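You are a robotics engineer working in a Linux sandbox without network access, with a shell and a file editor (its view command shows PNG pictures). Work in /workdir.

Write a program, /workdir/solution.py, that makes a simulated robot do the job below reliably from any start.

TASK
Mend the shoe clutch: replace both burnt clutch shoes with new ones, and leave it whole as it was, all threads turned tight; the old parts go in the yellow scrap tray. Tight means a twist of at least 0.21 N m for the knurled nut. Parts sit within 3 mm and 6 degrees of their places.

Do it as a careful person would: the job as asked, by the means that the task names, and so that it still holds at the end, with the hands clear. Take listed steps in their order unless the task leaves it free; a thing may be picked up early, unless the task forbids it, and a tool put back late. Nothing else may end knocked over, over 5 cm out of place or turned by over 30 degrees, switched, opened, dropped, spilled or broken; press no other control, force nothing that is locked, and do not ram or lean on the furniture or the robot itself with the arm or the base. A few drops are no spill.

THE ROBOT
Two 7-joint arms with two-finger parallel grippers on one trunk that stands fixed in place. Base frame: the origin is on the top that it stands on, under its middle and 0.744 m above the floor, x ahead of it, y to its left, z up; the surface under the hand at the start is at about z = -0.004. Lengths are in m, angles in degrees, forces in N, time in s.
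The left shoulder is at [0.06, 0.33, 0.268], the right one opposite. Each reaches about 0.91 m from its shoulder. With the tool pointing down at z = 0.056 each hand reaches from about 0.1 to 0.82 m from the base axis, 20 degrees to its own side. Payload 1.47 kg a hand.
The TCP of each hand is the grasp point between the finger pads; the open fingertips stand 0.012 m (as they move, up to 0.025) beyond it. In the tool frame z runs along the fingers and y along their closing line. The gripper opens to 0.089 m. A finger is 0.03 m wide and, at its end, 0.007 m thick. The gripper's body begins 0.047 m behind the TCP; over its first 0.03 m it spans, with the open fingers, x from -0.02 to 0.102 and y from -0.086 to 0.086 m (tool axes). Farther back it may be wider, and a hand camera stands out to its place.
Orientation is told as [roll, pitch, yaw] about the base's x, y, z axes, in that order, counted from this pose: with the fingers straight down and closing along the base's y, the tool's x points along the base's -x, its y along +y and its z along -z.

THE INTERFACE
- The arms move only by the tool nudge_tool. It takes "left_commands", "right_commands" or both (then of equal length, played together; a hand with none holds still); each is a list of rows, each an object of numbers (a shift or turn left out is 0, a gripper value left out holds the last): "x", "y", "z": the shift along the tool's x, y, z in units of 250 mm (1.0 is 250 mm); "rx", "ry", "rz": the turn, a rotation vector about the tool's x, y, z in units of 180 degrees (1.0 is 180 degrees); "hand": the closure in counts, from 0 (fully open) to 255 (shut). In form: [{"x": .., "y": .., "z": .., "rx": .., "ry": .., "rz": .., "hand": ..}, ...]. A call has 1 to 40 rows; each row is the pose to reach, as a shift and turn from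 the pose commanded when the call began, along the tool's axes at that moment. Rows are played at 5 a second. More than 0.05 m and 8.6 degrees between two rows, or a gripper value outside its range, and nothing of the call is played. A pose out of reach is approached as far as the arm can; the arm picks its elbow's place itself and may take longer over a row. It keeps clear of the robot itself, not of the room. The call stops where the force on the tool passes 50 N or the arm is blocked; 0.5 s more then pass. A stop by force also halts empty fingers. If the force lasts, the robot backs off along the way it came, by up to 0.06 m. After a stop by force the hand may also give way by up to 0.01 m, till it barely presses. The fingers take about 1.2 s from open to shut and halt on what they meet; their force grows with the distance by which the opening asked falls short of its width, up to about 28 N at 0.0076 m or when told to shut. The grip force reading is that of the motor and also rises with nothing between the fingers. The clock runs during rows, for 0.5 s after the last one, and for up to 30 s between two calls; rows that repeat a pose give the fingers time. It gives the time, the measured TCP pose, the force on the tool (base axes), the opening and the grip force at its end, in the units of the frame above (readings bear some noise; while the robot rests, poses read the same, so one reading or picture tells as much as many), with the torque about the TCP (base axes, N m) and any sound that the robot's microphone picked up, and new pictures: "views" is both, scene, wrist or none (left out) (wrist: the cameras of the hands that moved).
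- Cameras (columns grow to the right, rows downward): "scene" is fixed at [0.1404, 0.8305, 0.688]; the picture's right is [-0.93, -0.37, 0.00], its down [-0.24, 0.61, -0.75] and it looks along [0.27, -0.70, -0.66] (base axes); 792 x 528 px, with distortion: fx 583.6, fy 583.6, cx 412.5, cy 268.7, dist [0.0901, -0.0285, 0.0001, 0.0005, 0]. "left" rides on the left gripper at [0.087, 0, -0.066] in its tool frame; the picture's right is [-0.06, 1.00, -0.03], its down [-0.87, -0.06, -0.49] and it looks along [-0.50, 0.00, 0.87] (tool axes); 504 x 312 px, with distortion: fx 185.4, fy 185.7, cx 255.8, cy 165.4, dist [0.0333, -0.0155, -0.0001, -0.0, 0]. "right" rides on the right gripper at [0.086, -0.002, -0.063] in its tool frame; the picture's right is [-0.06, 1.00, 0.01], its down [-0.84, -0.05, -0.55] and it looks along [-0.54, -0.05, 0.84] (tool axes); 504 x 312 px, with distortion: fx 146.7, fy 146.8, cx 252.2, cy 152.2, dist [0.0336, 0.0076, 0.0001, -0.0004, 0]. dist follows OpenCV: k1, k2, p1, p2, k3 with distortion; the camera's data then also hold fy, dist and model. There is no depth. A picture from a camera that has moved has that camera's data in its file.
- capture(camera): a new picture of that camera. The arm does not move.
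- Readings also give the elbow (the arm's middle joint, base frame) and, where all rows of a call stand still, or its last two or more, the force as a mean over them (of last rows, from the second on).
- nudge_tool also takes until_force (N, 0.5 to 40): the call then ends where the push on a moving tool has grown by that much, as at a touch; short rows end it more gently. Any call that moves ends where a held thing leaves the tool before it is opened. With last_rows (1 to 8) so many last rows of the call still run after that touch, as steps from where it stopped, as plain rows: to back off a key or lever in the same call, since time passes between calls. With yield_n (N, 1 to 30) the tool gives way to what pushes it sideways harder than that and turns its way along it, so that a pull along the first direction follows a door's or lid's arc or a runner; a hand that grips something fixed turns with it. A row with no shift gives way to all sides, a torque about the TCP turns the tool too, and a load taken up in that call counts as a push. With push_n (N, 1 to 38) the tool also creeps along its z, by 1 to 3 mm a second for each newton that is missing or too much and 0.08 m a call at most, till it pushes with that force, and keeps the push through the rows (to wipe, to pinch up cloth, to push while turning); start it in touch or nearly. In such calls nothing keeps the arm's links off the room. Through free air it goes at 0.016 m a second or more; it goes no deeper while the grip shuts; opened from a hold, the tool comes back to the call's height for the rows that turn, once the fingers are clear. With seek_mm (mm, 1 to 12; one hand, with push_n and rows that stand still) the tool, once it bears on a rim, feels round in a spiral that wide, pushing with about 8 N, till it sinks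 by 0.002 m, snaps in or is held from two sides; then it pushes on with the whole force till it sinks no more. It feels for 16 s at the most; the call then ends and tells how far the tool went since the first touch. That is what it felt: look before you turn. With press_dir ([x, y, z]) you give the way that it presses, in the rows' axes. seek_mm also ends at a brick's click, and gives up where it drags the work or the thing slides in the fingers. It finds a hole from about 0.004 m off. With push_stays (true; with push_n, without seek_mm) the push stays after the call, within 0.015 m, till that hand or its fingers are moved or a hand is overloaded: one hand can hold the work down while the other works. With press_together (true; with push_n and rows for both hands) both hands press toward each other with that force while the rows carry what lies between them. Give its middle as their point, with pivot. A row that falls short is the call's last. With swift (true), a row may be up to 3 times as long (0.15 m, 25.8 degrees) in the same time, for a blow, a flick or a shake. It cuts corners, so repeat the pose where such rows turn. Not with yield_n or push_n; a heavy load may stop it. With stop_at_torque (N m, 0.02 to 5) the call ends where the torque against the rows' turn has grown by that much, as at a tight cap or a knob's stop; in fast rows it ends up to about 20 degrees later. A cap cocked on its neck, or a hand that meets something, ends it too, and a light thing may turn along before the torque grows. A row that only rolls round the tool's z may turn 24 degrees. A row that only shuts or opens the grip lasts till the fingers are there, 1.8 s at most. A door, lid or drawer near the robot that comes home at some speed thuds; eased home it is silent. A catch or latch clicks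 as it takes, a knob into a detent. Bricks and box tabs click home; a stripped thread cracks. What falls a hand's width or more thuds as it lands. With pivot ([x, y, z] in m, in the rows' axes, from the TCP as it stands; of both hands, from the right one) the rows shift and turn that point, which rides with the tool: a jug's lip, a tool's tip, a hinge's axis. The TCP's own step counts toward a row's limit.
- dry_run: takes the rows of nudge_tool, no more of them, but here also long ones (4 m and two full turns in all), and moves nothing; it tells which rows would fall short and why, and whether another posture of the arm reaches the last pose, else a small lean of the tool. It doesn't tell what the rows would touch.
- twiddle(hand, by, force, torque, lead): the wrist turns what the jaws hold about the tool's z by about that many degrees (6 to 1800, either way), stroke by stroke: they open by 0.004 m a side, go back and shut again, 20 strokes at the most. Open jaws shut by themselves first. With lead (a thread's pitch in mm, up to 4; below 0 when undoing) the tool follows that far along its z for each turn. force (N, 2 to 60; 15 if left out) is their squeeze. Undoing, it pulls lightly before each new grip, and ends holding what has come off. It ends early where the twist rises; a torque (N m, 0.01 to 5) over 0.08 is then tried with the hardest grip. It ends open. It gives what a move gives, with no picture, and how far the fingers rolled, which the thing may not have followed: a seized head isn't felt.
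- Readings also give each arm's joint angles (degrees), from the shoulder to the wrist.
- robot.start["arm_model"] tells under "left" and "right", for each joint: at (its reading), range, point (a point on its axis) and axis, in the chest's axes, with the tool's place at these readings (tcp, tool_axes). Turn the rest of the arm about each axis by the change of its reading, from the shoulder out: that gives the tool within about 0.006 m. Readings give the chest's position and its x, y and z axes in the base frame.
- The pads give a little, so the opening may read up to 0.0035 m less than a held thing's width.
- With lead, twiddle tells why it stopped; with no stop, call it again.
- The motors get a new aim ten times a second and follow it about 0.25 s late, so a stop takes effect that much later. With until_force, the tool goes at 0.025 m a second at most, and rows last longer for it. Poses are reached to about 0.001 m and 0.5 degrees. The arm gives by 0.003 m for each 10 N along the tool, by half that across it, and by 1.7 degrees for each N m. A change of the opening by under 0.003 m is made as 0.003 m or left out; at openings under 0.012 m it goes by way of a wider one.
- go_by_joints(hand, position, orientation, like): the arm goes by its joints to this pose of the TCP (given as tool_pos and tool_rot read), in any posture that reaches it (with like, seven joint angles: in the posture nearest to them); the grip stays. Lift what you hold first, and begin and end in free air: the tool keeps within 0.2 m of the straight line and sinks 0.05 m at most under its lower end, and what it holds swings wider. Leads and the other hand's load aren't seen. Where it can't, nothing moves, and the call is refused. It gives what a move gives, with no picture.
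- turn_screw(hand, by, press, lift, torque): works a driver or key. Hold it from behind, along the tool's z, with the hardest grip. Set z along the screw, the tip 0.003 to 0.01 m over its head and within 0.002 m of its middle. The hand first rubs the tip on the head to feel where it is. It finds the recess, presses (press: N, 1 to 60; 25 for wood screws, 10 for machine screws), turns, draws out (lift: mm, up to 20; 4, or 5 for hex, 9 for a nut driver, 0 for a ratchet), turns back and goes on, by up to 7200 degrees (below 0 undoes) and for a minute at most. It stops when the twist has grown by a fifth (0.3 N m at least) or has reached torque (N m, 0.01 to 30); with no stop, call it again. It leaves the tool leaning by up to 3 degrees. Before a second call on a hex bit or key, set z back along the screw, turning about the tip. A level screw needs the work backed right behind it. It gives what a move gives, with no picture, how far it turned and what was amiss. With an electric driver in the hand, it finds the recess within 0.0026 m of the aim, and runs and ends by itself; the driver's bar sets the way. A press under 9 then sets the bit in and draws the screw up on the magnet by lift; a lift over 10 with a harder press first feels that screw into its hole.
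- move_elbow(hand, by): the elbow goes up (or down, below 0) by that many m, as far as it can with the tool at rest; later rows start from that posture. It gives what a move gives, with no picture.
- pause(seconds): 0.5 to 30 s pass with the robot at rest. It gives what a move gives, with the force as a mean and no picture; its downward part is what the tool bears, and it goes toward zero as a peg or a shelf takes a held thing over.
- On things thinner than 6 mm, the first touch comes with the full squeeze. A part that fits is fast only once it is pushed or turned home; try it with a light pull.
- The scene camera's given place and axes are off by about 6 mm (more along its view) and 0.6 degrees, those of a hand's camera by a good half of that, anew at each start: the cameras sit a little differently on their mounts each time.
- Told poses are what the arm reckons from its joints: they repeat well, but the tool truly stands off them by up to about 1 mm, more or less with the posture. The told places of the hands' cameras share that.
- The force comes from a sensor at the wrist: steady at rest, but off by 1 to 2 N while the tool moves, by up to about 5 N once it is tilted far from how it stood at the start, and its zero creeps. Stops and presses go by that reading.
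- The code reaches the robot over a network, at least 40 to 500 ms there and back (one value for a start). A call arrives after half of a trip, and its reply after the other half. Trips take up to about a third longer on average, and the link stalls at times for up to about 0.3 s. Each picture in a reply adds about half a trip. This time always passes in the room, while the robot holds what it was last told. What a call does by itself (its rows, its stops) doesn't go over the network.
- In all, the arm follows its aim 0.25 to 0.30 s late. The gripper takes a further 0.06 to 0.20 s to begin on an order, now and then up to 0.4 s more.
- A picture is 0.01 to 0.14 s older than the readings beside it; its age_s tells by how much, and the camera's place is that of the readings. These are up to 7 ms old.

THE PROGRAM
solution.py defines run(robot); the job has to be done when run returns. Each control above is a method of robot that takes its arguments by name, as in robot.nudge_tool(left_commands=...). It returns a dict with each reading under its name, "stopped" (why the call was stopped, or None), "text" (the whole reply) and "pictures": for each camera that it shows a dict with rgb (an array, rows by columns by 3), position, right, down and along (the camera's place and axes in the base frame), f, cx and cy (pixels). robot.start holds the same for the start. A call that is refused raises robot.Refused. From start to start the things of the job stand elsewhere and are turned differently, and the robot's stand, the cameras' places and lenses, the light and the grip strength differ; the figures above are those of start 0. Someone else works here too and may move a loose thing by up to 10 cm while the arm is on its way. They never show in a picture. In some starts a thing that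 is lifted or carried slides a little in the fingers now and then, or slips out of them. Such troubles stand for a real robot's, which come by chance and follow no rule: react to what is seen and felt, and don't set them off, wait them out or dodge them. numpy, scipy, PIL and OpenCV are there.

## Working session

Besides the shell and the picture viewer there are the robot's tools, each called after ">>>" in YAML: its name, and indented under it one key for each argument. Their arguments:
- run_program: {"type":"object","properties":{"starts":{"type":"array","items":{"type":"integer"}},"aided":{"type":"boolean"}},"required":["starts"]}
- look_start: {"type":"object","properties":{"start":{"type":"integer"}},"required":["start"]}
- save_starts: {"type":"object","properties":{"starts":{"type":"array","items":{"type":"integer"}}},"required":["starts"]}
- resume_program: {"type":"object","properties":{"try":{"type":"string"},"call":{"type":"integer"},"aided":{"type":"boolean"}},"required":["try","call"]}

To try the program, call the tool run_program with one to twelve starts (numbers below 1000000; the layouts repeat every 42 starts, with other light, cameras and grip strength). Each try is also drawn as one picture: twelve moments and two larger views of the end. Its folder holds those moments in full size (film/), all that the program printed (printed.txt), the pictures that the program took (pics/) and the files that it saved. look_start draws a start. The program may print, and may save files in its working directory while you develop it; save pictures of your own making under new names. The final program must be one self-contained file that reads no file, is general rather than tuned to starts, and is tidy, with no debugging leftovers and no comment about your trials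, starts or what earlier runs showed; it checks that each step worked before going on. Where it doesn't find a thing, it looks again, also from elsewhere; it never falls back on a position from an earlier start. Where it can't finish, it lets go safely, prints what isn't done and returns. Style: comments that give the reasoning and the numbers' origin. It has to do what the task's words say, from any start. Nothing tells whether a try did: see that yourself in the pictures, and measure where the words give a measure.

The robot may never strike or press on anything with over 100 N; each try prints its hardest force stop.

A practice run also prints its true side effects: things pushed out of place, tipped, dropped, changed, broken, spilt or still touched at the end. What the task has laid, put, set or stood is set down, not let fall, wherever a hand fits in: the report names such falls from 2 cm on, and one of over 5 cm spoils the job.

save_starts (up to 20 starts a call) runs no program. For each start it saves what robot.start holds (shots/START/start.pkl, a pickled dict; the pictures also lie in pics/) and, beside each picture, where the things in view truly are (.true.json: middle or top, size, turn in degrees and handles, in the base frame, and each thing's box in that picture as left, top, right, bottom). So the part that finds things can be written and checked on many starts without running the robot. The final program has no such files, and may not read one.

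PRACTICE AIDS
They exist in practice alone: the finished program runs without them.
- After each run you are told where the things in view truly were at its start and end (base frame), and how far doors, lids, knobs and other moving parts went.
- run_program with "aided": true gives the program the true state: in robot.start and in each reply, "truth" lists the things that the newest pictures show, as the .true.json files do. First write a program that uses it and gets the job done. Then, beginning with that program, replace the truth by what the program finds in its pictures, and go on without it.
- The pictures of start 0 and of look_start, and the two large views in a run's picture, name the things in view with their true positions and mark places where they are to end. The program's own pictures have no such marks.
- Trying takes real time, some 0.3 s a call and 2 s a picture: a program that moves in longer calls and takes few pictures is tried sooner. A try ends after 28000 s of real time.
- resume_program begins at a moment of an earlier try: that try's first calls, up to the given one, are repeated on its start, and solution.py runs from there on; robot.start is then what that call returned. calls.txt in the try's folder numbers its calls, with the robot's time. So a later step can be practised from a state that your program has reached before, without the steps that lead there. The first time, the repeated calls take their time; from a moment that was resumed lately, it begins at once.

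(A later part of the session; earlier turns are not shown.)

```bash
cd /workdir && wc -l dev/src/* && cat dev/build.sh
```

```text
   130 dev/src/00_head.py
   252 dev/src/10_shapes.py
   287 dev/src/20_vision.py
   351 dev/src/30_arm.py
   437 dev/src/40_bench.py
   411 dev/src/50_handling.py
   264 dev/src/60_job.py
  2132 total
#!/bin/bash
# usage: dev/build.sh [extra files...]   (no extras: the final program)
cd /workdir
python3 - "$@" <<'P'
import sys, glob
parts = sorted(glob.glob('dev/src/*.py')) + sys.argv[1:]
text = '\n\n\n'.join(open(p).read().strip('\n') for p in parts) + '\n'
open('solution.py', 'w').write(text)
compile(text, 'solution.py', 'exec')
print(len(text.split('\n')), 'lines')
P
```

```bash
cd /workdir && cat dev/src/40_bench.py
```

```text
# -------------------------------------------------------------------------------- bench

# The clutch is bolted square to the bench. The wall runs 535 mm behind it, on the leaflet's
# side, and the bench's nearest edge 338 mm before it.
WALL = Shape([Solid(-800, 2000, half=(3000, 500), at=frame(y=500 + 500))])
HIGH = 340  # at this height a hand clears the leaflet (265 mm), the tallest thing about
# Grades of evidence: chance gives up to the first, a thing in plain view more than the last.
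DOUBTFUL, SURE, CLEAR = 0.3, 0.45, 0.65


class Bench:
    """What is known of the workplace: finds the things, and takes the arms between them."""

    def __init__(self, robot):
        self.robot = robot
        self.arms = left, right = Arm(robot, "left"), Arm(robot, "right")
        left.other, right.other = right, left
        self.level = -5.0  # the robot stands on plates on the bench; measured in the survey
        self.things, self.shots, self.spares = [], [], []
        self.base = self.drum = self.nut = self.tray = self.wall = self.clutter = None
        self.sought = []          # the things that were looked for in the present move
        self.evidence_then = None  # tells what the survey's pictures showed besides the parts

    def add(self, *description, seated=False):
        self.things.append(Thing(*description, seated=seated))
        return self.things[-1]

    def besides(self, *these):
        return [thing for thing in self.things if thing not in these]

    def stack(self):
        return [thing for thing in self.things if thing.seated]

    def loose(self, *but):
        held = [arm.held for arm in self.arms]
        return [thing for thing in self.besides(*but, *held, *self.stack()) if thing.shape in SMALL]

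    # Moving

    def room(self, arm, gap=OPEN, load=None, without=(), other_at=None):
        """The free space for an arm, with the other one in a posture or making what room it can."""
        other = arm.other
        if other_at is None:
            limbs = other.core if other.asides else other.limbs(other.joints)
        else:
            limbs = other.limbs(other_at)
        things = self.besides(arm.held, *without) + [other.column, limbs]
        return Room(arm, things, self.level, gap, load)

    def list_asides(self, arm):
        """Find the postures, high up and round its outer side, in which an arm can wait."""
        other = arm.other
        room = Room(arm, [*self.things, other.column, other.core], self.level, OPEN)
        for angle in np.sign(arm.shoulder[1]) * np.arange(-45, 136, 15):
            places = [arm.shoulder + polar(radius, angle) for radius in (320, 400, 480)]
            choices = [room.choose([(0, [frame(x, y, 400, angle + 180) @ DOWN])])
                       for x, y, _ in places]
            if any(choices):
                arm.asides.append([choice.postures[0] for choice in choices if choice])
            elif arm.asides:  # the arm could not swing past here
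                break
        del arm.asides[:-10]  # the inner ones are only for an arm that has few others

    def travel(self, arm, postures, turns=2):
        """Take an arm to the first of the postures that it will need; tells whether it got there.

        The other arm makes room first. If it cannot get past, it is this one's turn to do so,
        unless it carries something.
        """
        other, turns = arm.other, min(turns, 1) if arm.held else turns
        needed = [arm.limbs(joints) for joints in postures]
        way = [arm.limbs(joints) for joints in np.linspace(arm.joints, postures[0], 7)[1:-1]]

        def cost(joints):
            balls = other.limbs(joints).shape
            there, between = ([(limbs.distance(balls.centres) - balls.radii).min()
                               for limbs in stretch] for stretch in (needed, way))
            tight = np.clip([80 - min(there), 10 - min(there), 10 - min(between)], 0, [80, 40, 40])
            swing = np.abs(joints - other.joints)[:6].max()
            inward = max(joints[0] + 15, 0)  # waiting on its inner side, it may shut this arm in
            return 0.3 * swing + 2 * inward + tight @ [1, 8, 4] if min(there[:2]) > -10 else np.inf

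        asides = [min(row, key=cost) for row in other.asides if turns]
        for aside in sorted([other.joints, *asides], key=cost):
            legs = np.isfinite(cost(aside)) and self._route(arm, postures[:1], aside)
            if legs and (aside is other.joints or self.travel(other, [aside], turns - 1)):
                return self._drive(arm, legs)
        return False

    def _route(self, arm, legs, other_at, direct=True):
        load = arm.held and (arm.held.shape, arm.in_hand)
        room = self.room(arm, arm.gap, load, other_at=other_at)
        routes = (room.route(arm.joints, legs, margin, direct) for margin in (MARGIN, MARGIN / 2))
        return next(filter(None, routes), None)

    def _drive(self, arm, legs):
        refused = False
        for _ in range(6):
            route = self._route(arm, legs[-1:] if refused else legs, arm.other.joints, not refused)
            legs = route or legs
            while route:
                refused = not arm.swing(route[0])
                if refused:
                    break
                astray = np.abs(arm.joints - route.pop(0)).max() > 8
                if not route:
                    return True
                if astray:  # the rest of the way was checked from another posture
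                    break
        return False

    # Looking

    def shot(self, reply, camera):
        parts = [MAST]
        for arm in self.arms:
            parts += [arm.column, arm.hand(), arm.limbs(arm.joints, arm.side != camera)]
        arm = next((arm for arm in self.arms if arm.side == camera), None)
        return Shot(reply["pictures"][camera], parts, arm)

    def look(self, arm):
        return self.shot(self.robot.capture(camera=arm.side), arm.side)

    def look_at(self, pose, height, arms=None, unlike=None):
        """A picture from over a place, if an arm gets there; from another side than a given one."""
        options, stances = [], ((-50, 15), (20, 0), (110, 0))  # the camera looks 30 degrees aslant
        for yaw, (back, lean) in itertools.product(range(0, 360, 20), stances):
            same = 0 if unlike is None else 180 - abs(wrap(yaw - heading(unlike.hand.pose @ DOWN)))
            tool = frame(*pose[:2, 3], self.level + height, yaw) @ frame(-back, pitch=lean) @ DOWN
            options.append((0.5 * same + 0.4 * max(back, 0), [tool]))
        choices = [(self.room(arm, arm.gap).choose(options, arm.joints), arm)
                   for arm in arms or self.arms]
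        for choice, arm in sorted(filter(all, choices), key=lambda c: (bool(c[1].held), c[0].cost)):
            if self.travel(arm, choice.postures):
                return self.look(arm)
        return None

    def look_round(self, pose, height, arms=None):
        """Two pictures of a place from opposite sides, as far as an arm gets there."""
        first = self.look_at(pose, height, arms)
        second = first and self.look_at(pose, height, [first.arm], first)
        return [shot for shot in (first, second) if shot]

    def look_about(self, radius, phase):
        """Pictures from a ring of places high over the bench."""
        ring = [frame(*polar(radius, angle + phase)) for angle in range(0, 360, 72)]
        return list(filter(None, [self.look_at(step @ self.base.pose, HIGH) for step in ring]))

    def track(self, shots, thing, fitted=False):
        """Measure a thing anew where it was; tells whether it showed there.

        A part that was just fitted may be caught some way over its seat. A picture tells heights
        to 1 mm, so short of that the known height is the better one.
        """
        shape, others, pose = thing.shape, self.besides(thing), thing.pose
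        spread = LYING if abs(wrap(tilt(pose), 180)) < 2 else ROCKING
        if fitted:
            pose, spread = sweep(shots, shape, pose, others, [0], range(0, 13, 2), [0]), LEVEL
        score, pose = rank(shots, shape, [pose], others, spread=spread)[0]
        if score < SURE:
            return False
        rise = (pose - thing.pose)[2, 3]
        if shape in (NEW_SHOE, PLATE):  # only the holes tell which face is up, or how it is turned
            rival = (pose @ UPSIDE_DOWN if shape is NEW_SHOE
                     else sweep(shots, shape, pose, others, [0], [0], range(0, 120, 2)))
            pose = rival if evidence(shots, shape, rival, others) > score + 0.05 else pose
        thing.seen_at(pose if fitted and rise > 2.5 else raised(pose, -rise))
        return True

    def realign(self, shots):
        """Shift the clutch to where these pictures show it.

        An arm truly stands up to 1 mm off its readings, differently in each posture, and its
        camera shares that. So the clutch is measured from where the hand is about to work.
        """
        base, stack = self.base.pose, self.stack()

        def place(thing, six):
            return base @ change(six) @ inv(base) @ thing.pose

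        views = [View(shot, thing.shape, functools.partial(place, thing), self.besides(thing))
                 for shot in shots for thing in stack]
        x, y, z, _, _, yaw = fit(views, BOLTED, (2.5, 1.5, 1.5))
        for thing in stack:
            thing.pose = place(thing, [x, y, z, 0, 0, yaw])

    def is_taken(self, shape, pose, but=None):
        """Whether a shape at a pose would sink into the bench, or its upper half into a thing."""
        points = apply(pose, shape.edges[:, :3])
        upper = points[points[:, 2] > points[:, 2].mean()]
        gaps = np.array([thing.distance(upper) for thing in self.besides(but)])
        sunk = np.percentile(gaps, [15, 50], axis=1).T < [-2, 2]  # a part deeply, or the most of it
        return points[:, 2].min() < self.level - 4 or sunk.any()

    def take_stock(self, shot, but=None):
        """Check the loose things in view, and look for any that is gone; tells whether one was."""
        gone = []
        for thing in self.loose(but, *self.sought):
            if apart(thing.pose, shot.camera) < 200:
                self.track([shot], thing)
                others = self.besides(thing)
                pose = refine([shot], thing.shape, thing.pose, others)
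                edges, share = shot.edges(thing.shape, pose, others)
                if share > 0.3 and shot.agreement(edges, [pose])[0] < SURE - 0.05:
                    gone.append(thing)
        for thing in gone:
            self.find_again(thing)
        return bool(gone)

    def find_again(self, thing):
        """Look for a thing that was moved or has fallen, ever more widely; tells whether found."""
        self.sought.append(thing)
        # A doubtful sighting is worth a few tries, since the jaws will tell.
        best = DOUBTFUL if self.sought.count(thing) < 4 else SURE, None, None
        for look, middle, reach, cell in (
                (lambda: self.look_round(thing.pose, 200), thing.pose, 150, 1.5),
                (lambda: self.look_round(thing.pose, 300), thing.pose, 300, 2),
                (lambda: self.look_about(280, 36), self.base.pose, 650, 2.5)):
            shots = look()
            score, pose = self.likeliest(shots, thing, middle, reach, cell)
            if score > DOUBTFUL - 0.1 and (score < CLEAR or apart(pose, thing.pose) > 100):
                shots = self.look_round(pose, 170)
                score, pose = self.likeliest(shots, thing, pose, 30, 1.5)
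            if score > best[0]:
                best = score, pose, shots[-1]
            if score > SURE:
                break
        _, pose, shot = best
        if shot:
            scrap_over = thing.shape is BURNT_SHOE and tilt(pose) > 120  # either face may be up
            thing.seen_at(pose @ UPSIDE_DOWN if scrap_over else pose)
            self.take_stock(shot)
        return bool(shot)

    def likeliest(self, shots, thing, around, reach, cell):
        """The pose within reach of a place at which a thing shows best, as (evidence, pose).

        Most often it lies on the bench. But a fallen part may also lean on another, or rest on
        the clutch at any height. It has to show in two pictures, by edges that are new there.
        """
        shape, others, (x, y) = thing.shape, self.besides(thing), around[:2, 3]

        def novelty(pose):
            now = sorted(evidence([shot], shape, pose, others) for shot in shots)
            return np.mean(now[-2:]) - max(self.evidence_then(shape, pose), 0)

        def best(guesses, count, **how):
            poses = [refine(shots, shape, guess, others, **how) for guess in guesses]
            found = [(novelty(pose), pose) for pose in poses
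                     if shape in SHOES or tilt(pose) < 40 if not self.is_taken(shape, pose, thing)]
            return sorted(found, key=lambda pair: -pair[0])[:count]

        if not shots:
            return 0, None
        for other in self.loose(thing):  # a falling part may have nudged them
            self.track(shots, other)
        shots = [shot.blind_to(others) for shot in shots]
        lies = LIES if shape in SHOES else [FLAT]
        guesses = [guess for lie in lies for guess in search(
            shots, shape, frame(x, y, self.level) @ lie, others, reach, cell, 2 + reach // 50)]
        lying = best(guesses, 1)
        areas = [(frame(x, y, self.level + z), reach) for z in (8, 18)]
        if apart(around, self.base.pose) < reach + 60:
            areas += [(raised(self.base.pose, z), 60) for z in range(30, 101, 10)]
        guesses += [guess for (middle, wide), lie in itertools.product(areas, lies[:2])
                    for guess in search(shots, shape, middle @ lie, others, wide, cell, 3)]
        guesses = [pose for _, pose in best(guesses, 8, spread=LEANING)]
        if shape in SHOES:
            guesses += [guess @ UPSIDE_DOWN for guess in guesses[:2]]
        leaning = best(guesses + [tumble(shots, shape, guess, others) for guess in guesses], 1,
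                       spread=LEANING, widths=(2.5, 1.5))
        leaning = [(score - 0.06, pose) for score, pose in leaning]  # more unknowns fit better
        return max([(0, None), *lying, *leaning], key=lambda pair: pair[0])

    # The first survey

    def survey(self):
        """Find everything, from so high up that nothing on the bench is in the way."""
        self.shots = [self.shot(self.robot.start, arm.side) for arm in self.arms]
        for arm in self.arms:
            arm.glide(raised(arm.tool, max(HIGH - arm.tool[2, 3], 15)))
            self.shots.append(self.look(arm))
            self.calibrate_on_fingers(arm)
        self.find_clutch()
        self.find_leaflet()
        for arm in self.arms:
            self.list_asides(arm)
        fixed = self.things
        for radius, phase in ((200, 0), (280, 36), (120, 18)):
            self.shots += self.look_about(radius, phase)
            self.things = list(fixed)
            for arm in self.arms:
                self.calibrate_on_fingers(arm)
            self.measure_clutch()
            missing = self.find_tray_and_spares()
            if not missing:
                break
        else:
            raise Trouble(f"not to be seen: {', '.join(missing)}")
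        self.evidence_then = functools.partial(
            evidence, [shot.blind_to(self.things) for shot in self.shots],
            others=[copy.copy(thing) for thing in self.things])
        self.clutter = self.add("clutter", self.find_clutter())

    @staticmethod
    def _seen_with_error(shot, pose, error):
        """Where a pose would seem to be in a picture if its camera had another error."""
        return shot.camera @ inv(shot.told @ change(error)) @ pose

    def _finger_views(self, arm, part):
        return [View(shot, shot.hand.shape, lambda values, shot=shot: self._seen_with_error(
            shot, shot.hand.pose, values[part]), []) for shot in self.shots if shot.arm is arm]

    def calibrate_on_fingers(self, arm):
        """A hand's camera sits some 3.5 mm and 0.35 degrees off; the fingers in view tell how."""
        views, shifts = self._finger_views(arm, slice(6)), both_ways(12, 2)
        first = scan(views[-5:], shifts, shifts, shifts[::2], [0], [0], [0])
        arm.camera_error = change(fit(views, CAMERA_SPREAD, first=first))

    def find_clutch(self):
        """Find the drum. The fixed camera is aimed at the work, but is too rough for more."""
        scenes = [self.shot(self.robot.start, "scene"),
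                  self.shot(self.robot.capture(camera="scene"), "scene")]
        middle = frame(z=self.level + DRUM_SEAT)
        for roll in (90, 90, 90, 0):
            shots = scenes + self.shots
            guesses = [guess for shot in shots
                       for guess in search([shot], DRUM, middle, [], 1200, 4, 2)]
            found = [[rank([shot], DRUM, [guess], [], spread=LEVEL, widths=(7, 4, 2))[0]
                      for shot in shots] for guess in guesses]
            best = max(found, key=lambda fits: sum(max(score - 0.3, 0) for score, _ in fits))
            best.sort(key=lambda pair: -pair[0])
            if best[1][0] > SURE:  # in two pictures, so it is no picture of a drum
                x, y, _ = best[0][1][:3, 3]
                pose = frame(x, y, self.level, heading(best[0][1]))
                self.base = self.add("base", BASE, pose, seated=True)
                self.drum = self.add("drum", DRUM, raised(pose, DRUM_SEAT), seated=True)
                self.nut = self.add("nut", NUT, raised(pose, NUT_SEAT), seated=True)
                return
            for arm in self.arms:  # turn the hands where they are, to look to other sides
                toward = -np.sign(self.robot.start[f"{arm.side}_joint angles"][6]) * arm.signs[6]
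                arm.glide(arm.tool @ frame(yaw=toward * roll))
                self.shots.append(self.look(arm))
        raise Trouble("the clutch is not to be seen")

    def measure_clutch(self):
        """Fit the drum's place and both cameras' errors together, to all pictures so far."""
        drum = sweep(self.shots, DRUM, self.drum.pose, self.besides(self.drum),
                     both_ways(20, 4), both_ways(12, 4), both_ways(5, 5))
        views, first = [], [np.zeros(6)]
        for arm, part in zip(self.arms, (slice(6, 12), slice(12, 18))):
            first.append(difference(np.eye(4), arm.camera_error))
            views += self._finger_views(arm, part)
            views += [View(shot, DRUM, lambda values, shot=shot, part=part: self._seen_with_error(
                shot, drum @ change(values[:6]), values[part]), self.besides(self.drum))
                for shot in self.shots if shot.arm is arm]
        values = fit(views, LEVEL + 2 * CAMERA_SPREAD, (5, 4, 2.5, 1.5), np.concatenate(first))
        drum = drum @ change(values[:6])
        for arm, error in zip(self.arms, values[6:].reshape(2, 6)):
            arm.camera_error = change(error)
        self.level = drum[2, 3] - DRUM_SEAT
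        self.drum.pose = levelled(drum)
        self.nut.pose = raised(self.drum.pose, NUT_SEAT - DRUM_SEAT)
        bases = [frame(*drum[:2, 3], self.level, yaw) for yaw in range(90)]
        score = sum(shot.agreement(BASE.edges[BASE.edges[:, 2] > 5], bases) for shot in self.shots)
        self.base.pose = bases[score.argmax()]

    def find_tray_and_spares(self):
        """Find the tray and the two new shoes; tells what is missing."""
        middle, missing = self.base.pose, []
        guesses = search(self.shots, TRAY, middle, self.things, 500, 3, 4)
        trays = [pose for score, pose in rank(self.shots, TRAY, guesses, self.things)
                 if score > SURE and self.is_yellow(pose)]
        if trays:
            self.tray = self.add("tray", TRAY, trays[0])
        else:
            missing.append("the yellow tray")
        self.spares = []
        guesses = search(self.shots, NEW_SHOE, middle, self.things, 500, 2.2, 12)
        for score, pose in rank(self.shots, NEW_SHOE, guesses, self.things, widths=(2.5, 1.5)):
            if score > SURE and len(self.spares) < 2 and not self.is_taken(NEW_SHOE, pose):
                self.spares.append(self.add("new shoe", NEW_SHOE, pose))
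        return missing + ["a new shoe"] * (2 - len(self.spares))

    def find_leaflet(self):
        """Find the leaflet, which faces the clutch from some side, and with it the wall."""
        face = LEAFLET.edges[:len(LEAFLET.edges) // 2:2]
        guesses = np.array([self.base.pose @ frame(yaw=yaw) @ frame(x, y)
                            for yaw in range(0, 360, 4) for x in range(-240, 241, 20)
                            for y in range(160, 361, 16)])
        shot = None
        for _ in range(3):
            shot = self.look_at(self.base.pose, HIGH, unlike=shot)
            self.shots += [shot] if shot else []
            self.measure_clutch()
            score = sum(shot.agreement(face, guesses, blur=2.5) for shot in self.shots)
            best = [sweep(self.shots, LEAFLET, guess, self.things, both_ways(20, 4), [0],
                          both_ways(4, 1)) for guess in guesses[np.argsort(-score)[:4]]]
            score, pose = rank(self.shots, LEAFLET, best, self.things)[0]
            if score > SURE:
                behind = heading(pose) - wrap(heading(pose) - heading(self.base.pose), 90)
                self.add("leaflet", LEAFLET, pose)
                self.wall = self.add("wall", WALL, frame(*self.base.pose[:3, 3], behind))
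                return
        raise Trouble("the leaflet is not to be seen, so there is no telling where there is room")

    def is_yellow(self, pose):
        floor = apply(pose, np.vstack([rectangle(x, x, TRAY_FLOOR) for x in (10, 20, 30)]))
        colours = [shot.colour(floor, self.things) for shot in self.shots]
        return any(c is not None and min(c[:2]) - c[2] > 0.5 for c in colours)

    def find_clutter(self):
        """Balls over the painted parts of the neighbouring job, whatever their form.

        A point of space is taken as filled if it looks far more colourful than the bench in
        nearly every picture, and is neither over nor close by a thing of this job.
        """
        steps = both_ways(600, 20)
        spots = np.array(list(itertools.product(steps, steps, [10]))) + self.base.pose[:3, 3]
        for thing in self.things:
            spots = spots[thing.distance(spots) > (130 if thing.shape in (TRAY, BASE) else 45)]
        points = np.vstack([spots + [0, 0, z] for z in range(0, 160, 20)])
        bare = apply(self.base.pose, arc(180, 0, step=10)[:, :3])
        votes, views = np.zeros(len(points)), np.zeros(len(points))
        for shot in self.shots:
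            wood = shot.colour(bare, self.things)
            if wood is not None:
                tint = np.log(shot.image + 4) - wood
                gaudy = cv2.dilate(np.float32(np.ptp(tint, axis=2) > 0.5), np.ones((5, 5)))
                eye = shot.camera[:3, 3]
                behind = eye + (points - eye) * (eye[2] - self.level) / (eye[2] - points[:, 2:])
                seen = shot.sees(behind, self.things)  # no known thing lies on the same ray
                columns, rows = shot.project(points[seen]).round().astype(int).T
                votes[seen] += gaudy[rows, columns]
                views += seen
        points = points[(votes >= 3) & (votes >= 0.8 * views)]
        return Balls(np.c_[points, np.full(len(points), 17)])
```

```bash
cd /workdir && cat dev/src/50_handling.py
```

```text
# ----------------------------------------------------------------------------- handling

# A way to hold a part: the tool's pose in the part's frame, the width between the pads, the
# opening on the way to it, and what it costs against the best grip.
Grip = namedtuple("Grip", "tool width opening cost")
# An arm with a grip on a part at some pose, and its postures over that pose and at it.
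Hold = namedtuple("Hold", "cost arm grip pose postures")


def followed_by(pick, put):
    """A hold with the next one's postures added, so that the other arm makes room just once."""
    return pick._replace(postures=np.vstack([pick.postures, put.postures]))


def grip_across(width, tips, yaw, x=0.0, lean=0, cost=0, along=0):
    """The grip whose fingertips stand so high over the part's foot; leaning, their corners.

    along moves it round a shoe's ring by that angle.
    """
    tips += 15 * abs(np.sin(np.radians(lean)))
    tool = frame(SHOE_MIDDLE + x, 0, tips, yaw, lean) @ frame(z=fingertips(width)) @ DOWN
    return Grip(frame(-SHOE_MIDDLE, yaw=along) @ tool, width, min(width + 12, 86), cost)


def when_lying(lie, grips):
    """The grips that take a part lying that way from the same sides as these take a flat one."""
    return [grip._replace(tool=inv(lie) @ grip.tool) for grip in grips]


def boss_grips(shape, leans):
    """Nut, drum and plate are held round their bosses; by the pads' corners if the hand leans."""
    width, tips = {NUT: (30, 2.3), DRUM: (32, 35.9), PLATE: (34, 5.2)}[shape]
    grips = [grip_across(width, tips, 0, -lean / 3.5, lean, 2 * abs(lean)) for lean in leans]
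    return [grip for yaw in range(0, 360, 15) for grip in when_lying(frame(yaw=-yaw), grips)]


GRIPS = {shape: boss_grips(shape, [0]) for shape in (NUT, DRUM, PLATE)}
# On the hub a shoe can only be held by the outer corners of its ends, with the fingers a little
# outward so that they miss its neighbours; a lean keeps the wrist off a shoulder close by.
GRIPS[NEW_SHOE] = GRIPS[BURNT_SHOE] = [
    grip_across(77, tips, yaw, x, lean * side, cost) for yaw, side in ((0, 1), (180, -1))
    for tips, x, lean, cost in ((4, 2.5, 0, 0), (3, 2.5, 7, 30), (4, 4, -7, 40),
                                (2.5, 1, 16, 80), (2.5, 0, 27, 130), (2.5, -2.5, 38, 200))]
# The camera lets the hand lean by 27 degrees one way; with 63 the other way, that turns a shoe
# from upside down onto its back.
TURNING = when_lying(UPSIDE_DOWN, [grip_across(77, 2, 0, -3, -27)])


def side_grips(lie):
    """A shoe on its side is held by its ends, or by its faces high enough to topple it."""
    return when_lying(lie, [grip_across(width, tips, yaw + half, 0, lean, abs(lean) + 8 * tips)
                            for lean in (0, 12, -12, 24, -24, 36, -36)
                            for width, tips, yaw in ((77, 4, 0), (20, 18, 90))
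                            for half in (0, 180)])


def topplings(shape):
    """Stood on an edge of its foot, a shoe topples onto that foot from 62 degrees down."""
    rims = shape.edges[:, 0].min(), shape.edges[:, 0].max()
    return [frame(x, pitch=50 * np.sign(x)) @ frame(-x) for x in rims]


def fetching_grips(shape):
    """All grips that will do to fetch a part out of a tight spot, however it lies.

    They take a shoe by its ends, across its ring or by its faces: leaning, or so shallow that
    the tips stay over the clutch's base.
    """
    if shape not in SHOES:
        return boss_grips(shape, both_ways(36, 12))
    ring = 33 if shape is NEW_SHOE else 30
    places = [(77, 0, -2, 0), (77, 0, -11, 0)]
    places += [(ring, 90, ring / 2 - 14, along) for along in both_ways(24, 12)]
    slants = [(3, lean) for lean in both_ways(36, 9)] + [(13, lean) for lean in both_ways(8, 8)]
    flat = list(GRIPS[shape])
    for (width, yaw, x, along), half, (tips, lean) in itertools.product(places, (0, 180), slants):
        cost = 8 * tips + abs(along) + abs(lean) * (2 if width > ring else 12)  # the ring may swing
        grip = grip_across(width, tips, yaw + half, x, lean, cost, along)
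        flat.append(grip._replace(opening=width + 6))
    upside_down = when_lying(UPSIDE_DOWN, flat) + TURNING
    return flat + upside_down + side_grips(ON_ENDS) + side_grips(ON_BACK)


TOUCH = 5        # a push that is surely one: the force reading is off by up to 2 N on the move
ON_EDGE = 1 / 3  # mm that a shoe's middle rises for each degree that it leans on its edge


class Handler(Bench):
    """Takes parts and sets them down, checking each step."""

    def __init__(self, robot):
        super().__init__(robot)
        self.failed = []      # the holds that have not worked in the present move
        self.cramped = False  # whether the present move has to make do with worse spots

    def at_clutch(self, pose):
        return apart(pose, self.base.pose) < 60

    def in_tray(self, thing):
        x, y, z = (inv(self.tray.pose) @ thing.pose)[:3, 3]
        return abs(x) < 63 and abs(y) < 48 and z < TRAY_RIM

    def over(self, pose, grip):
        """The pose from which a part is lowered: clear of the shaft, or of a parked drum.

        The way down runs in the plane of the pads, which leans if the part does.
        """
        height = self.level + (SHAFT_TOP + 16 if self.at_clutch(pose) else 62)
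        across = (pose @ grip.tool)[:3, 1]
        return frame(*([0, 0, 1] - across[2] * across) * max(height - pose[2, 3], 21)) @ pose

    # Planning

    def hold(self, arm, grip, thing, pose):
        """How an arm can bring a thing to a pose or take it from there, or None."""
        tools = [self.over(pose, grip) @ grip.tool, pose @ grip.tool]
        failures = sum(old.arm is arm and alike(old.pose @ old.grip.tool, tools[1], 50, 60)
                       for old in self.failed)
        if norm(pose[:3, 3] - arm.shoulder) > 900 or tilt(tools[1]) < 110 or failures > 1:
            return None
        load = None if pose is thing.pose else (thing.shape, inv(grip.tool))
        cost = grip.cost + 6 * abs(wrap(tilt(pose), 90)) + 200 * failures
        choice = self.room(arm, grip.opening, load, [thing]).choose([(cost, tools)], arm.joints)
        return choice and Hold(choice.cost, arm, grip, pose, choice.postures)

    def holds(self, thing, poses, ways, enough=48):
        """Holds of a thing at the first of these poses in these ways (arm, grip), best first."""
        holds = (self.hold(arm, grip, thing, pose) for pose in poses for arm, grip in ways)
        return sorted(itertools.islice(filter(None, holds), enough), key=lambda hold: hold.cost)

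    def ways(self, grips):
        return list(itertools.product(self.arms, grips))

    def free_spots(self, thing, lie=FLAT):
        """Poses on the bare bench that leave room for the fingers round each shoe.

        The bench is crowded, so snug spots come first: they keep the wide ones for other parts.
        Within 260 mm of the clutch even the drum stays inside the bench's edge; along the bench,
        340 mm reach right up to the neighbouring job.
        """
        length, leeway = (340, 0.5) if self.cramped else (260, 1)
        grid = np.array([(x, y, 0) for x in both_ways(length, 20) for y in both_ways(260, 20)])
        spots, air = apply(frame(*self.base.pose[:3, 3], heading(self.wall.pose)), grid), np.inf
        for other in [*self.besides(thing), MAST, *(arm.column for arm in self.arms)]:
            margin = leeway * (32 if other.shape in SHOES or other is self.clutter else 12)
            for z in (5, 50, 110):
                air = np.minimum(air, other.distance(spots + [0, 0, z]) - margin)
        air -= max(thing.shape.radius, 40)  # the open fingers need that much round the nut
        for old in self.failed:
            air[norm(spots - old.pose[:3, 3], axis=1) < 45] = 0
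        order = np.argsort(air + 0.1 * norm(grid, axis=1))
        return [frame(*spots[i], yaw + 20 * (i % 3)) @ lie for i in order if air[i] > 0
                for yaw in range(0, 360, 60)]

    def plan(self, thing, targets):
        """The hold by which to take a thing so that the same hand can bring it to a target."""
        best, least = None, np.inf
        picks = self.holds(thing, [thing.pose], self.ways(GRIPS[thing.shape]))
        for count, pick in enumerate(picks):
            if pick.cost >= least or (best and count * len(targets) > 200):
                break
            puts = self.holds(thing, targets, [(pick.arm, pick.grip)])
            if puts and pick.cost + puts[0].cost < least:
                best, least = followed_by(pick, puts[0]), pick.cost + puts[0].cost
        return best

    def plan_relay(self, thing, targets):
        """For a thing that no hand can bring all the way: a hold, and the spots to leave it at.

        From those spots it can be taken to a target or, if it lies wrongly, be turned onward.
        """
        shape = thing.shape
        puts = self.holds(thing, targets, self.ways(GRIPS[shape]))
        stages = [(FLAT, [(put.arm, put.grip) for put in puts[:2]])]
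        if shape in SHOES and tilt(thing.pose) > 45:
            stages[:0] = [(lie, self.ways(when_lying(lie, GRIPS[shape][:1])))
                          for lie in topplings(shape)]
            stages += [(lie, self.ways(side_grips(lie)[:1])) for lie in (ON_BACK, ON_ENDS)]
            stages += [(UPSIDE_DOWN, self.ways(TURNING))]

        def spots(lie, onward):
            holds = self.holds(thing, self.free_spots(thing, lie), onward, 500)
            return [hold.pose for hold in holds]

        def stays_over_bench(grip, lie):
            balls = hand_balls(grip.opening)
            return (apply(lie @ grip.tool, balls[:, :3])[:, 2] > balls[:, 3]).all()

        grips = GRIPS[shape] if thing.seated else fetching_grips(shape)
        picks = self.holds(thing, [thing.pose], self.ways(grips), None)
        for lie, onward in stages:
            usable = [pick for pick in picks if stays_over_bench(pick.grip, lie)]
            handy = usable and spots(lie, onward)
            for pick in usable:
                for put in self.holds(thing, handy, [(pick.arm, pick.grip)]):
                    return followed_by(pick, put), functools.partial(spots, lie, onward)
        return None, None

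    # Taking

    def move(self, thing, targets, waiting=()):
        """Bring a thing to one of the poses that targets() lists, trying again where need be."""
        for _ in range(16):
            pick, goal = self.plan(thing, targets()), targets
            if not pick:
                pick, goal = self.plan_relay(thing, targets())
            if not pick:
                self.cramped = not self.cramped
                if not self.cramped:  # not even the worse spots would do
                    self.make_room(thing, waiting)
            elif self.reach(pick, thing) and self.deliver(pick, thing, goal) and goal is targets:
                self.failed, self.sought, self.cramped = [], [], False
                return
        raise Trouble(f"the {thing.name} could not be moved")

    def make_room(self, thing, waiting):
        """Move the nearest part away from a thing, unless that part is waiting for room itself."""
        parts = [part for part in self.loose(thing, self.tray, *waiting) if not self.in_tray(part)]
        part = min(parts, key=lambda part: apart(part.pose, thing.pose), default=None)
        if not part or apart(part.pose, thing.pose) > 150:
            raise Trouble(f"no hand has room to move the {thing.name}")
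        self.move(part, lambda: [spot for spot in self.free_spots(part)
                                 if apart(spot, thing.pose) > 160], [*waiting, thing])

    def deliver(self, hold, thing, targets):
        """Take a gripped thing to a target, or else set it aside; tells whether it got there."""
        arm = hold.arm
        try:
            if self.lift(hold, thing) and self.put(hold, targets):
                return True
            if arm.held:
                self.put(hold, lambda: self.free_spots(thing), anyhow=True)
        except Slip as slip:
            print(f"Note: {slip}; looking for it.")
            arm.jaws(hold.grip.opening)
            arm.rise(self.level + 190, 2 * TOUCH)  # clear even of a drum on top of the shaft
            if thing is self.nut and apart(thing.pose, self.base.pose) < 6:
                # On the shaft it shows against the drum's boss only from as near as for a grip.
                thing.pose = raised(self.base.pose, NUT_SEAT + THREAD)
            else:
                thing.pose = frame(*thing.pose[:2, 3], self.level, heading(thing.pose))
                self.recover(thing)
        if arm.held:
            raise Trouble(f"there is no place for the {thing.name}")
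        return False

    def recover(self, thing):
        thing.seated = False
        if not self.find_again(thing):
            raise Trouble(f"the {thing.name} is not to be seen")

    def reach(self, hold, thing):
        """Look at a thing from just over it and shut the jaws on it; tells whether they hold it."""
        arm, grip = hold.arm, hold.grip
        if abs(arm.gap - grip.opening) > 3:
            arm.jaws(grip.opening)
        if not self.travel(arm, hold.postures):
            self.failed.append(hold)
            return False
        shot = self.look(arm)
        if thing.seated:
            self.realign([shot])
        elif not self.track([shot], thing) and thing not in self.sought:
            self.recover(thing)
            return False
        if self.take_stock(shot, thing) or not alike(hold.pose, thing.pose, 6, 8):
            return False
        arm.glide(self.over(thing.pose, grip) @ grip.tool)
        arm.tare()
        top = arm.aim
        if not arm.feel(thing.pose @ grip.tool, TOUCH, slow=6) and self.shut(hold):
            thing.pose = frame(*arm.give_way()) @ thing.pose
            return True
        self.failed.append(hold)
        arm.jaws(grip.opening)
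        arm.feel(top, 2 * TOUCH)
        if not thing.seated:
            self.recover(thing)
        return False

    @staticmethod
    def shut(hold):
        """Shut the jaws; tells whether they met the grip's width, less what the pads give.

        From 8 mm under the width they press with full force. A shoe's slanted ends get less, or
        the jaws would shoot it out if it slipped.
        """
        arm, width = hold.arm, hold.grip.width
        arm.jaws(width - (5 if width > 70 else 10))
        return abs(arm.gap - width) < 3.5

    def lift(self, hold, thing):
        """Draw a gripped thing straight up; what sits tight gets a firmer pull, step by step."""
        arm = hold.arm
        arm.carry(thing, inv(hold.grip.tool))
        top = self.over(thing.pose, hold.grip) @ hold.grip.tool
        for force in (12, 20, 32):
            if not arm.feel(top, force):
                return True
        self.let_go(hold)
        return False

    def let_go(self, hold):
        """Open the jaws and rise till they are clear."""
        arm, grip = hold.arm, hold.grip
        arm.held = None
        arm.jaws(grip.opening)
        arm.feel(self.over(arm.tool @ inv(grip.tool), grip) @ grip.tool, 2 * TOUCH)

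    # Setting down

    def measure_in_hand(self, shot):
        """See how the held thing sits in the fingers now: it may have sunk, swung or turned."""
        arm, thing = shot.arm, shot.arm.held

        def place(values):
            return arm.tool @ change(values[:6]) @ arm.in_hand @ np.diag([1 + values[6]] * 3 + [1])

        others = self.besides(thing)
        views = [View(shot, thing.shape, place, others)]
        shifts, turns = both_ways(4.5, 1.5), both_ways(8, 4) if thing.shape.period > 20 else [0]
        first = scan(views, shifts, [0], shifts, [0], both_ways(12, 3), turns, [0])
        # Edges seem up to 0.3 mm off; with the size as an unknown, that does not pass as depth.
        spread = GRIPPED + (0.3 / thing.shape.radius,)
        fits = [fit(views, spread, (2.5, 1.5, 1.5), guess) for guess in (0, first)]
        score, values = max(((evidence([shot], thing.shape, place(values), others), values)
                             for values in fits), key=lambda pair: pair[0])
        if score > SURE:
            arm.carry(thing, change(values[:6]) @ arm.in_hand)

    def bring(self, hold, targets):
        """Carry the held thing till it hangs true over a target; tells that hold, or None."""
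        arm, thing = hold.arm, hold.arm.held
        for _ in range(8):
            puts = self.holds(thing, targets(), [(arm, hold.grip)])
            if not puts:
                break
            if not self.travel(arm, puts[0].postures):
                self.failed.append(puts[0])
                continue
            target = puts[0].pose
            on_base = inv(self.base.pose) @ target
            for _ in range(3):
                shot = self.look(arm)
                self.measure_in_hand(shot)
                if self.at_clutch(target):
                    self.realign([shot])
                    target = self.base.pose @ on_base
                elif self.take_stock(shot):
                    break
                settled = alike(thing.pose, self.over(target, hold.grip), 2, 2)
                arm.glide(self.over(target, hold.grip) @ inv(arm.in_hand))
                if settled:
                    return puts[0]._replace(pose=target)
        return None

    def lower(self, arm, target):
        """Lower the held thing till it bears; tells whether that is at the target's height.

        On the clutch it meets the pins or the shaft in its last 30 mm, and where it is caught
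        on one of them it stands at least 4 mm too high.
        """
        def down_by(depth):
            return raised(arm.aim, arm.tool[2, 3] - arm.aim[2, 3] - depth)

        def sinks_home():
            arm.feel(down_by(arm.held.pose[2, 3] - target[2, 3] + 4), TOUCH, slow=34)
            return arm.held.pose[2, 3] - target[2, 3] < 2.7

        if not self.at_clutch(target):
            arm.feel(raised(target, -4) @ inv(arm.in_hand), TOUCH, slow=10)
            return arm.held.pose[2, 3] - target[2, 3] < 5
        arm.tare()
        height = np.inf
        for _ in range(5):
            if sinks_home():
                return True
            if height - arm.tool[2, 3] > 1.5:  # a new rim: under a push its chamfer shows the way
                height = arm.tool[2, 3]
                arm.glide(down_by(3))
                arm.give_way()
            else:
                arm.seek()
        return sinks_home()

    def put(self, hold, targets, anyhow=False):
        """Set the held thing down on a target; tells whether it is then seen to lie there.

        With anyhow it is let go at the last try wherever it bears: it may hang askew.
        """
        arm, thing = hold.arm, hold.arm.held
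        for last in (False, False, anyhow):
            put = self.bring(hold, targets)
            if not put:
                break
            target, top, seat = put.pose, arm.aim, self.at_clutch(put.pose)
            if self.lower(arm, target) or last:
                self.let_go(hold)
                # From a small lean it settles on the spot; from a greater one it topples or stays.
                lean = tilt(target)
                thing.pose = target if lean > 20 else raised(levelled(target), -ON_EDGE * lean)
                if 20 < lean < 70 or not self.track([self.look(arm)], thing, seat):
                    self.recover(thing)
                thing.seated = seat and alike(thing.pose, target, 2.5, 4)
                return thing.seated if seat else apart(thing.pose, target) < 12
            arm.rise(top[2, 3], 4 * TOUCH)
            if not seat:  # something may have been moved there
                self.failed.append(put)
                for shot in self.look_round(target, 260):
                    self.take_stock(shot)
        return False
```

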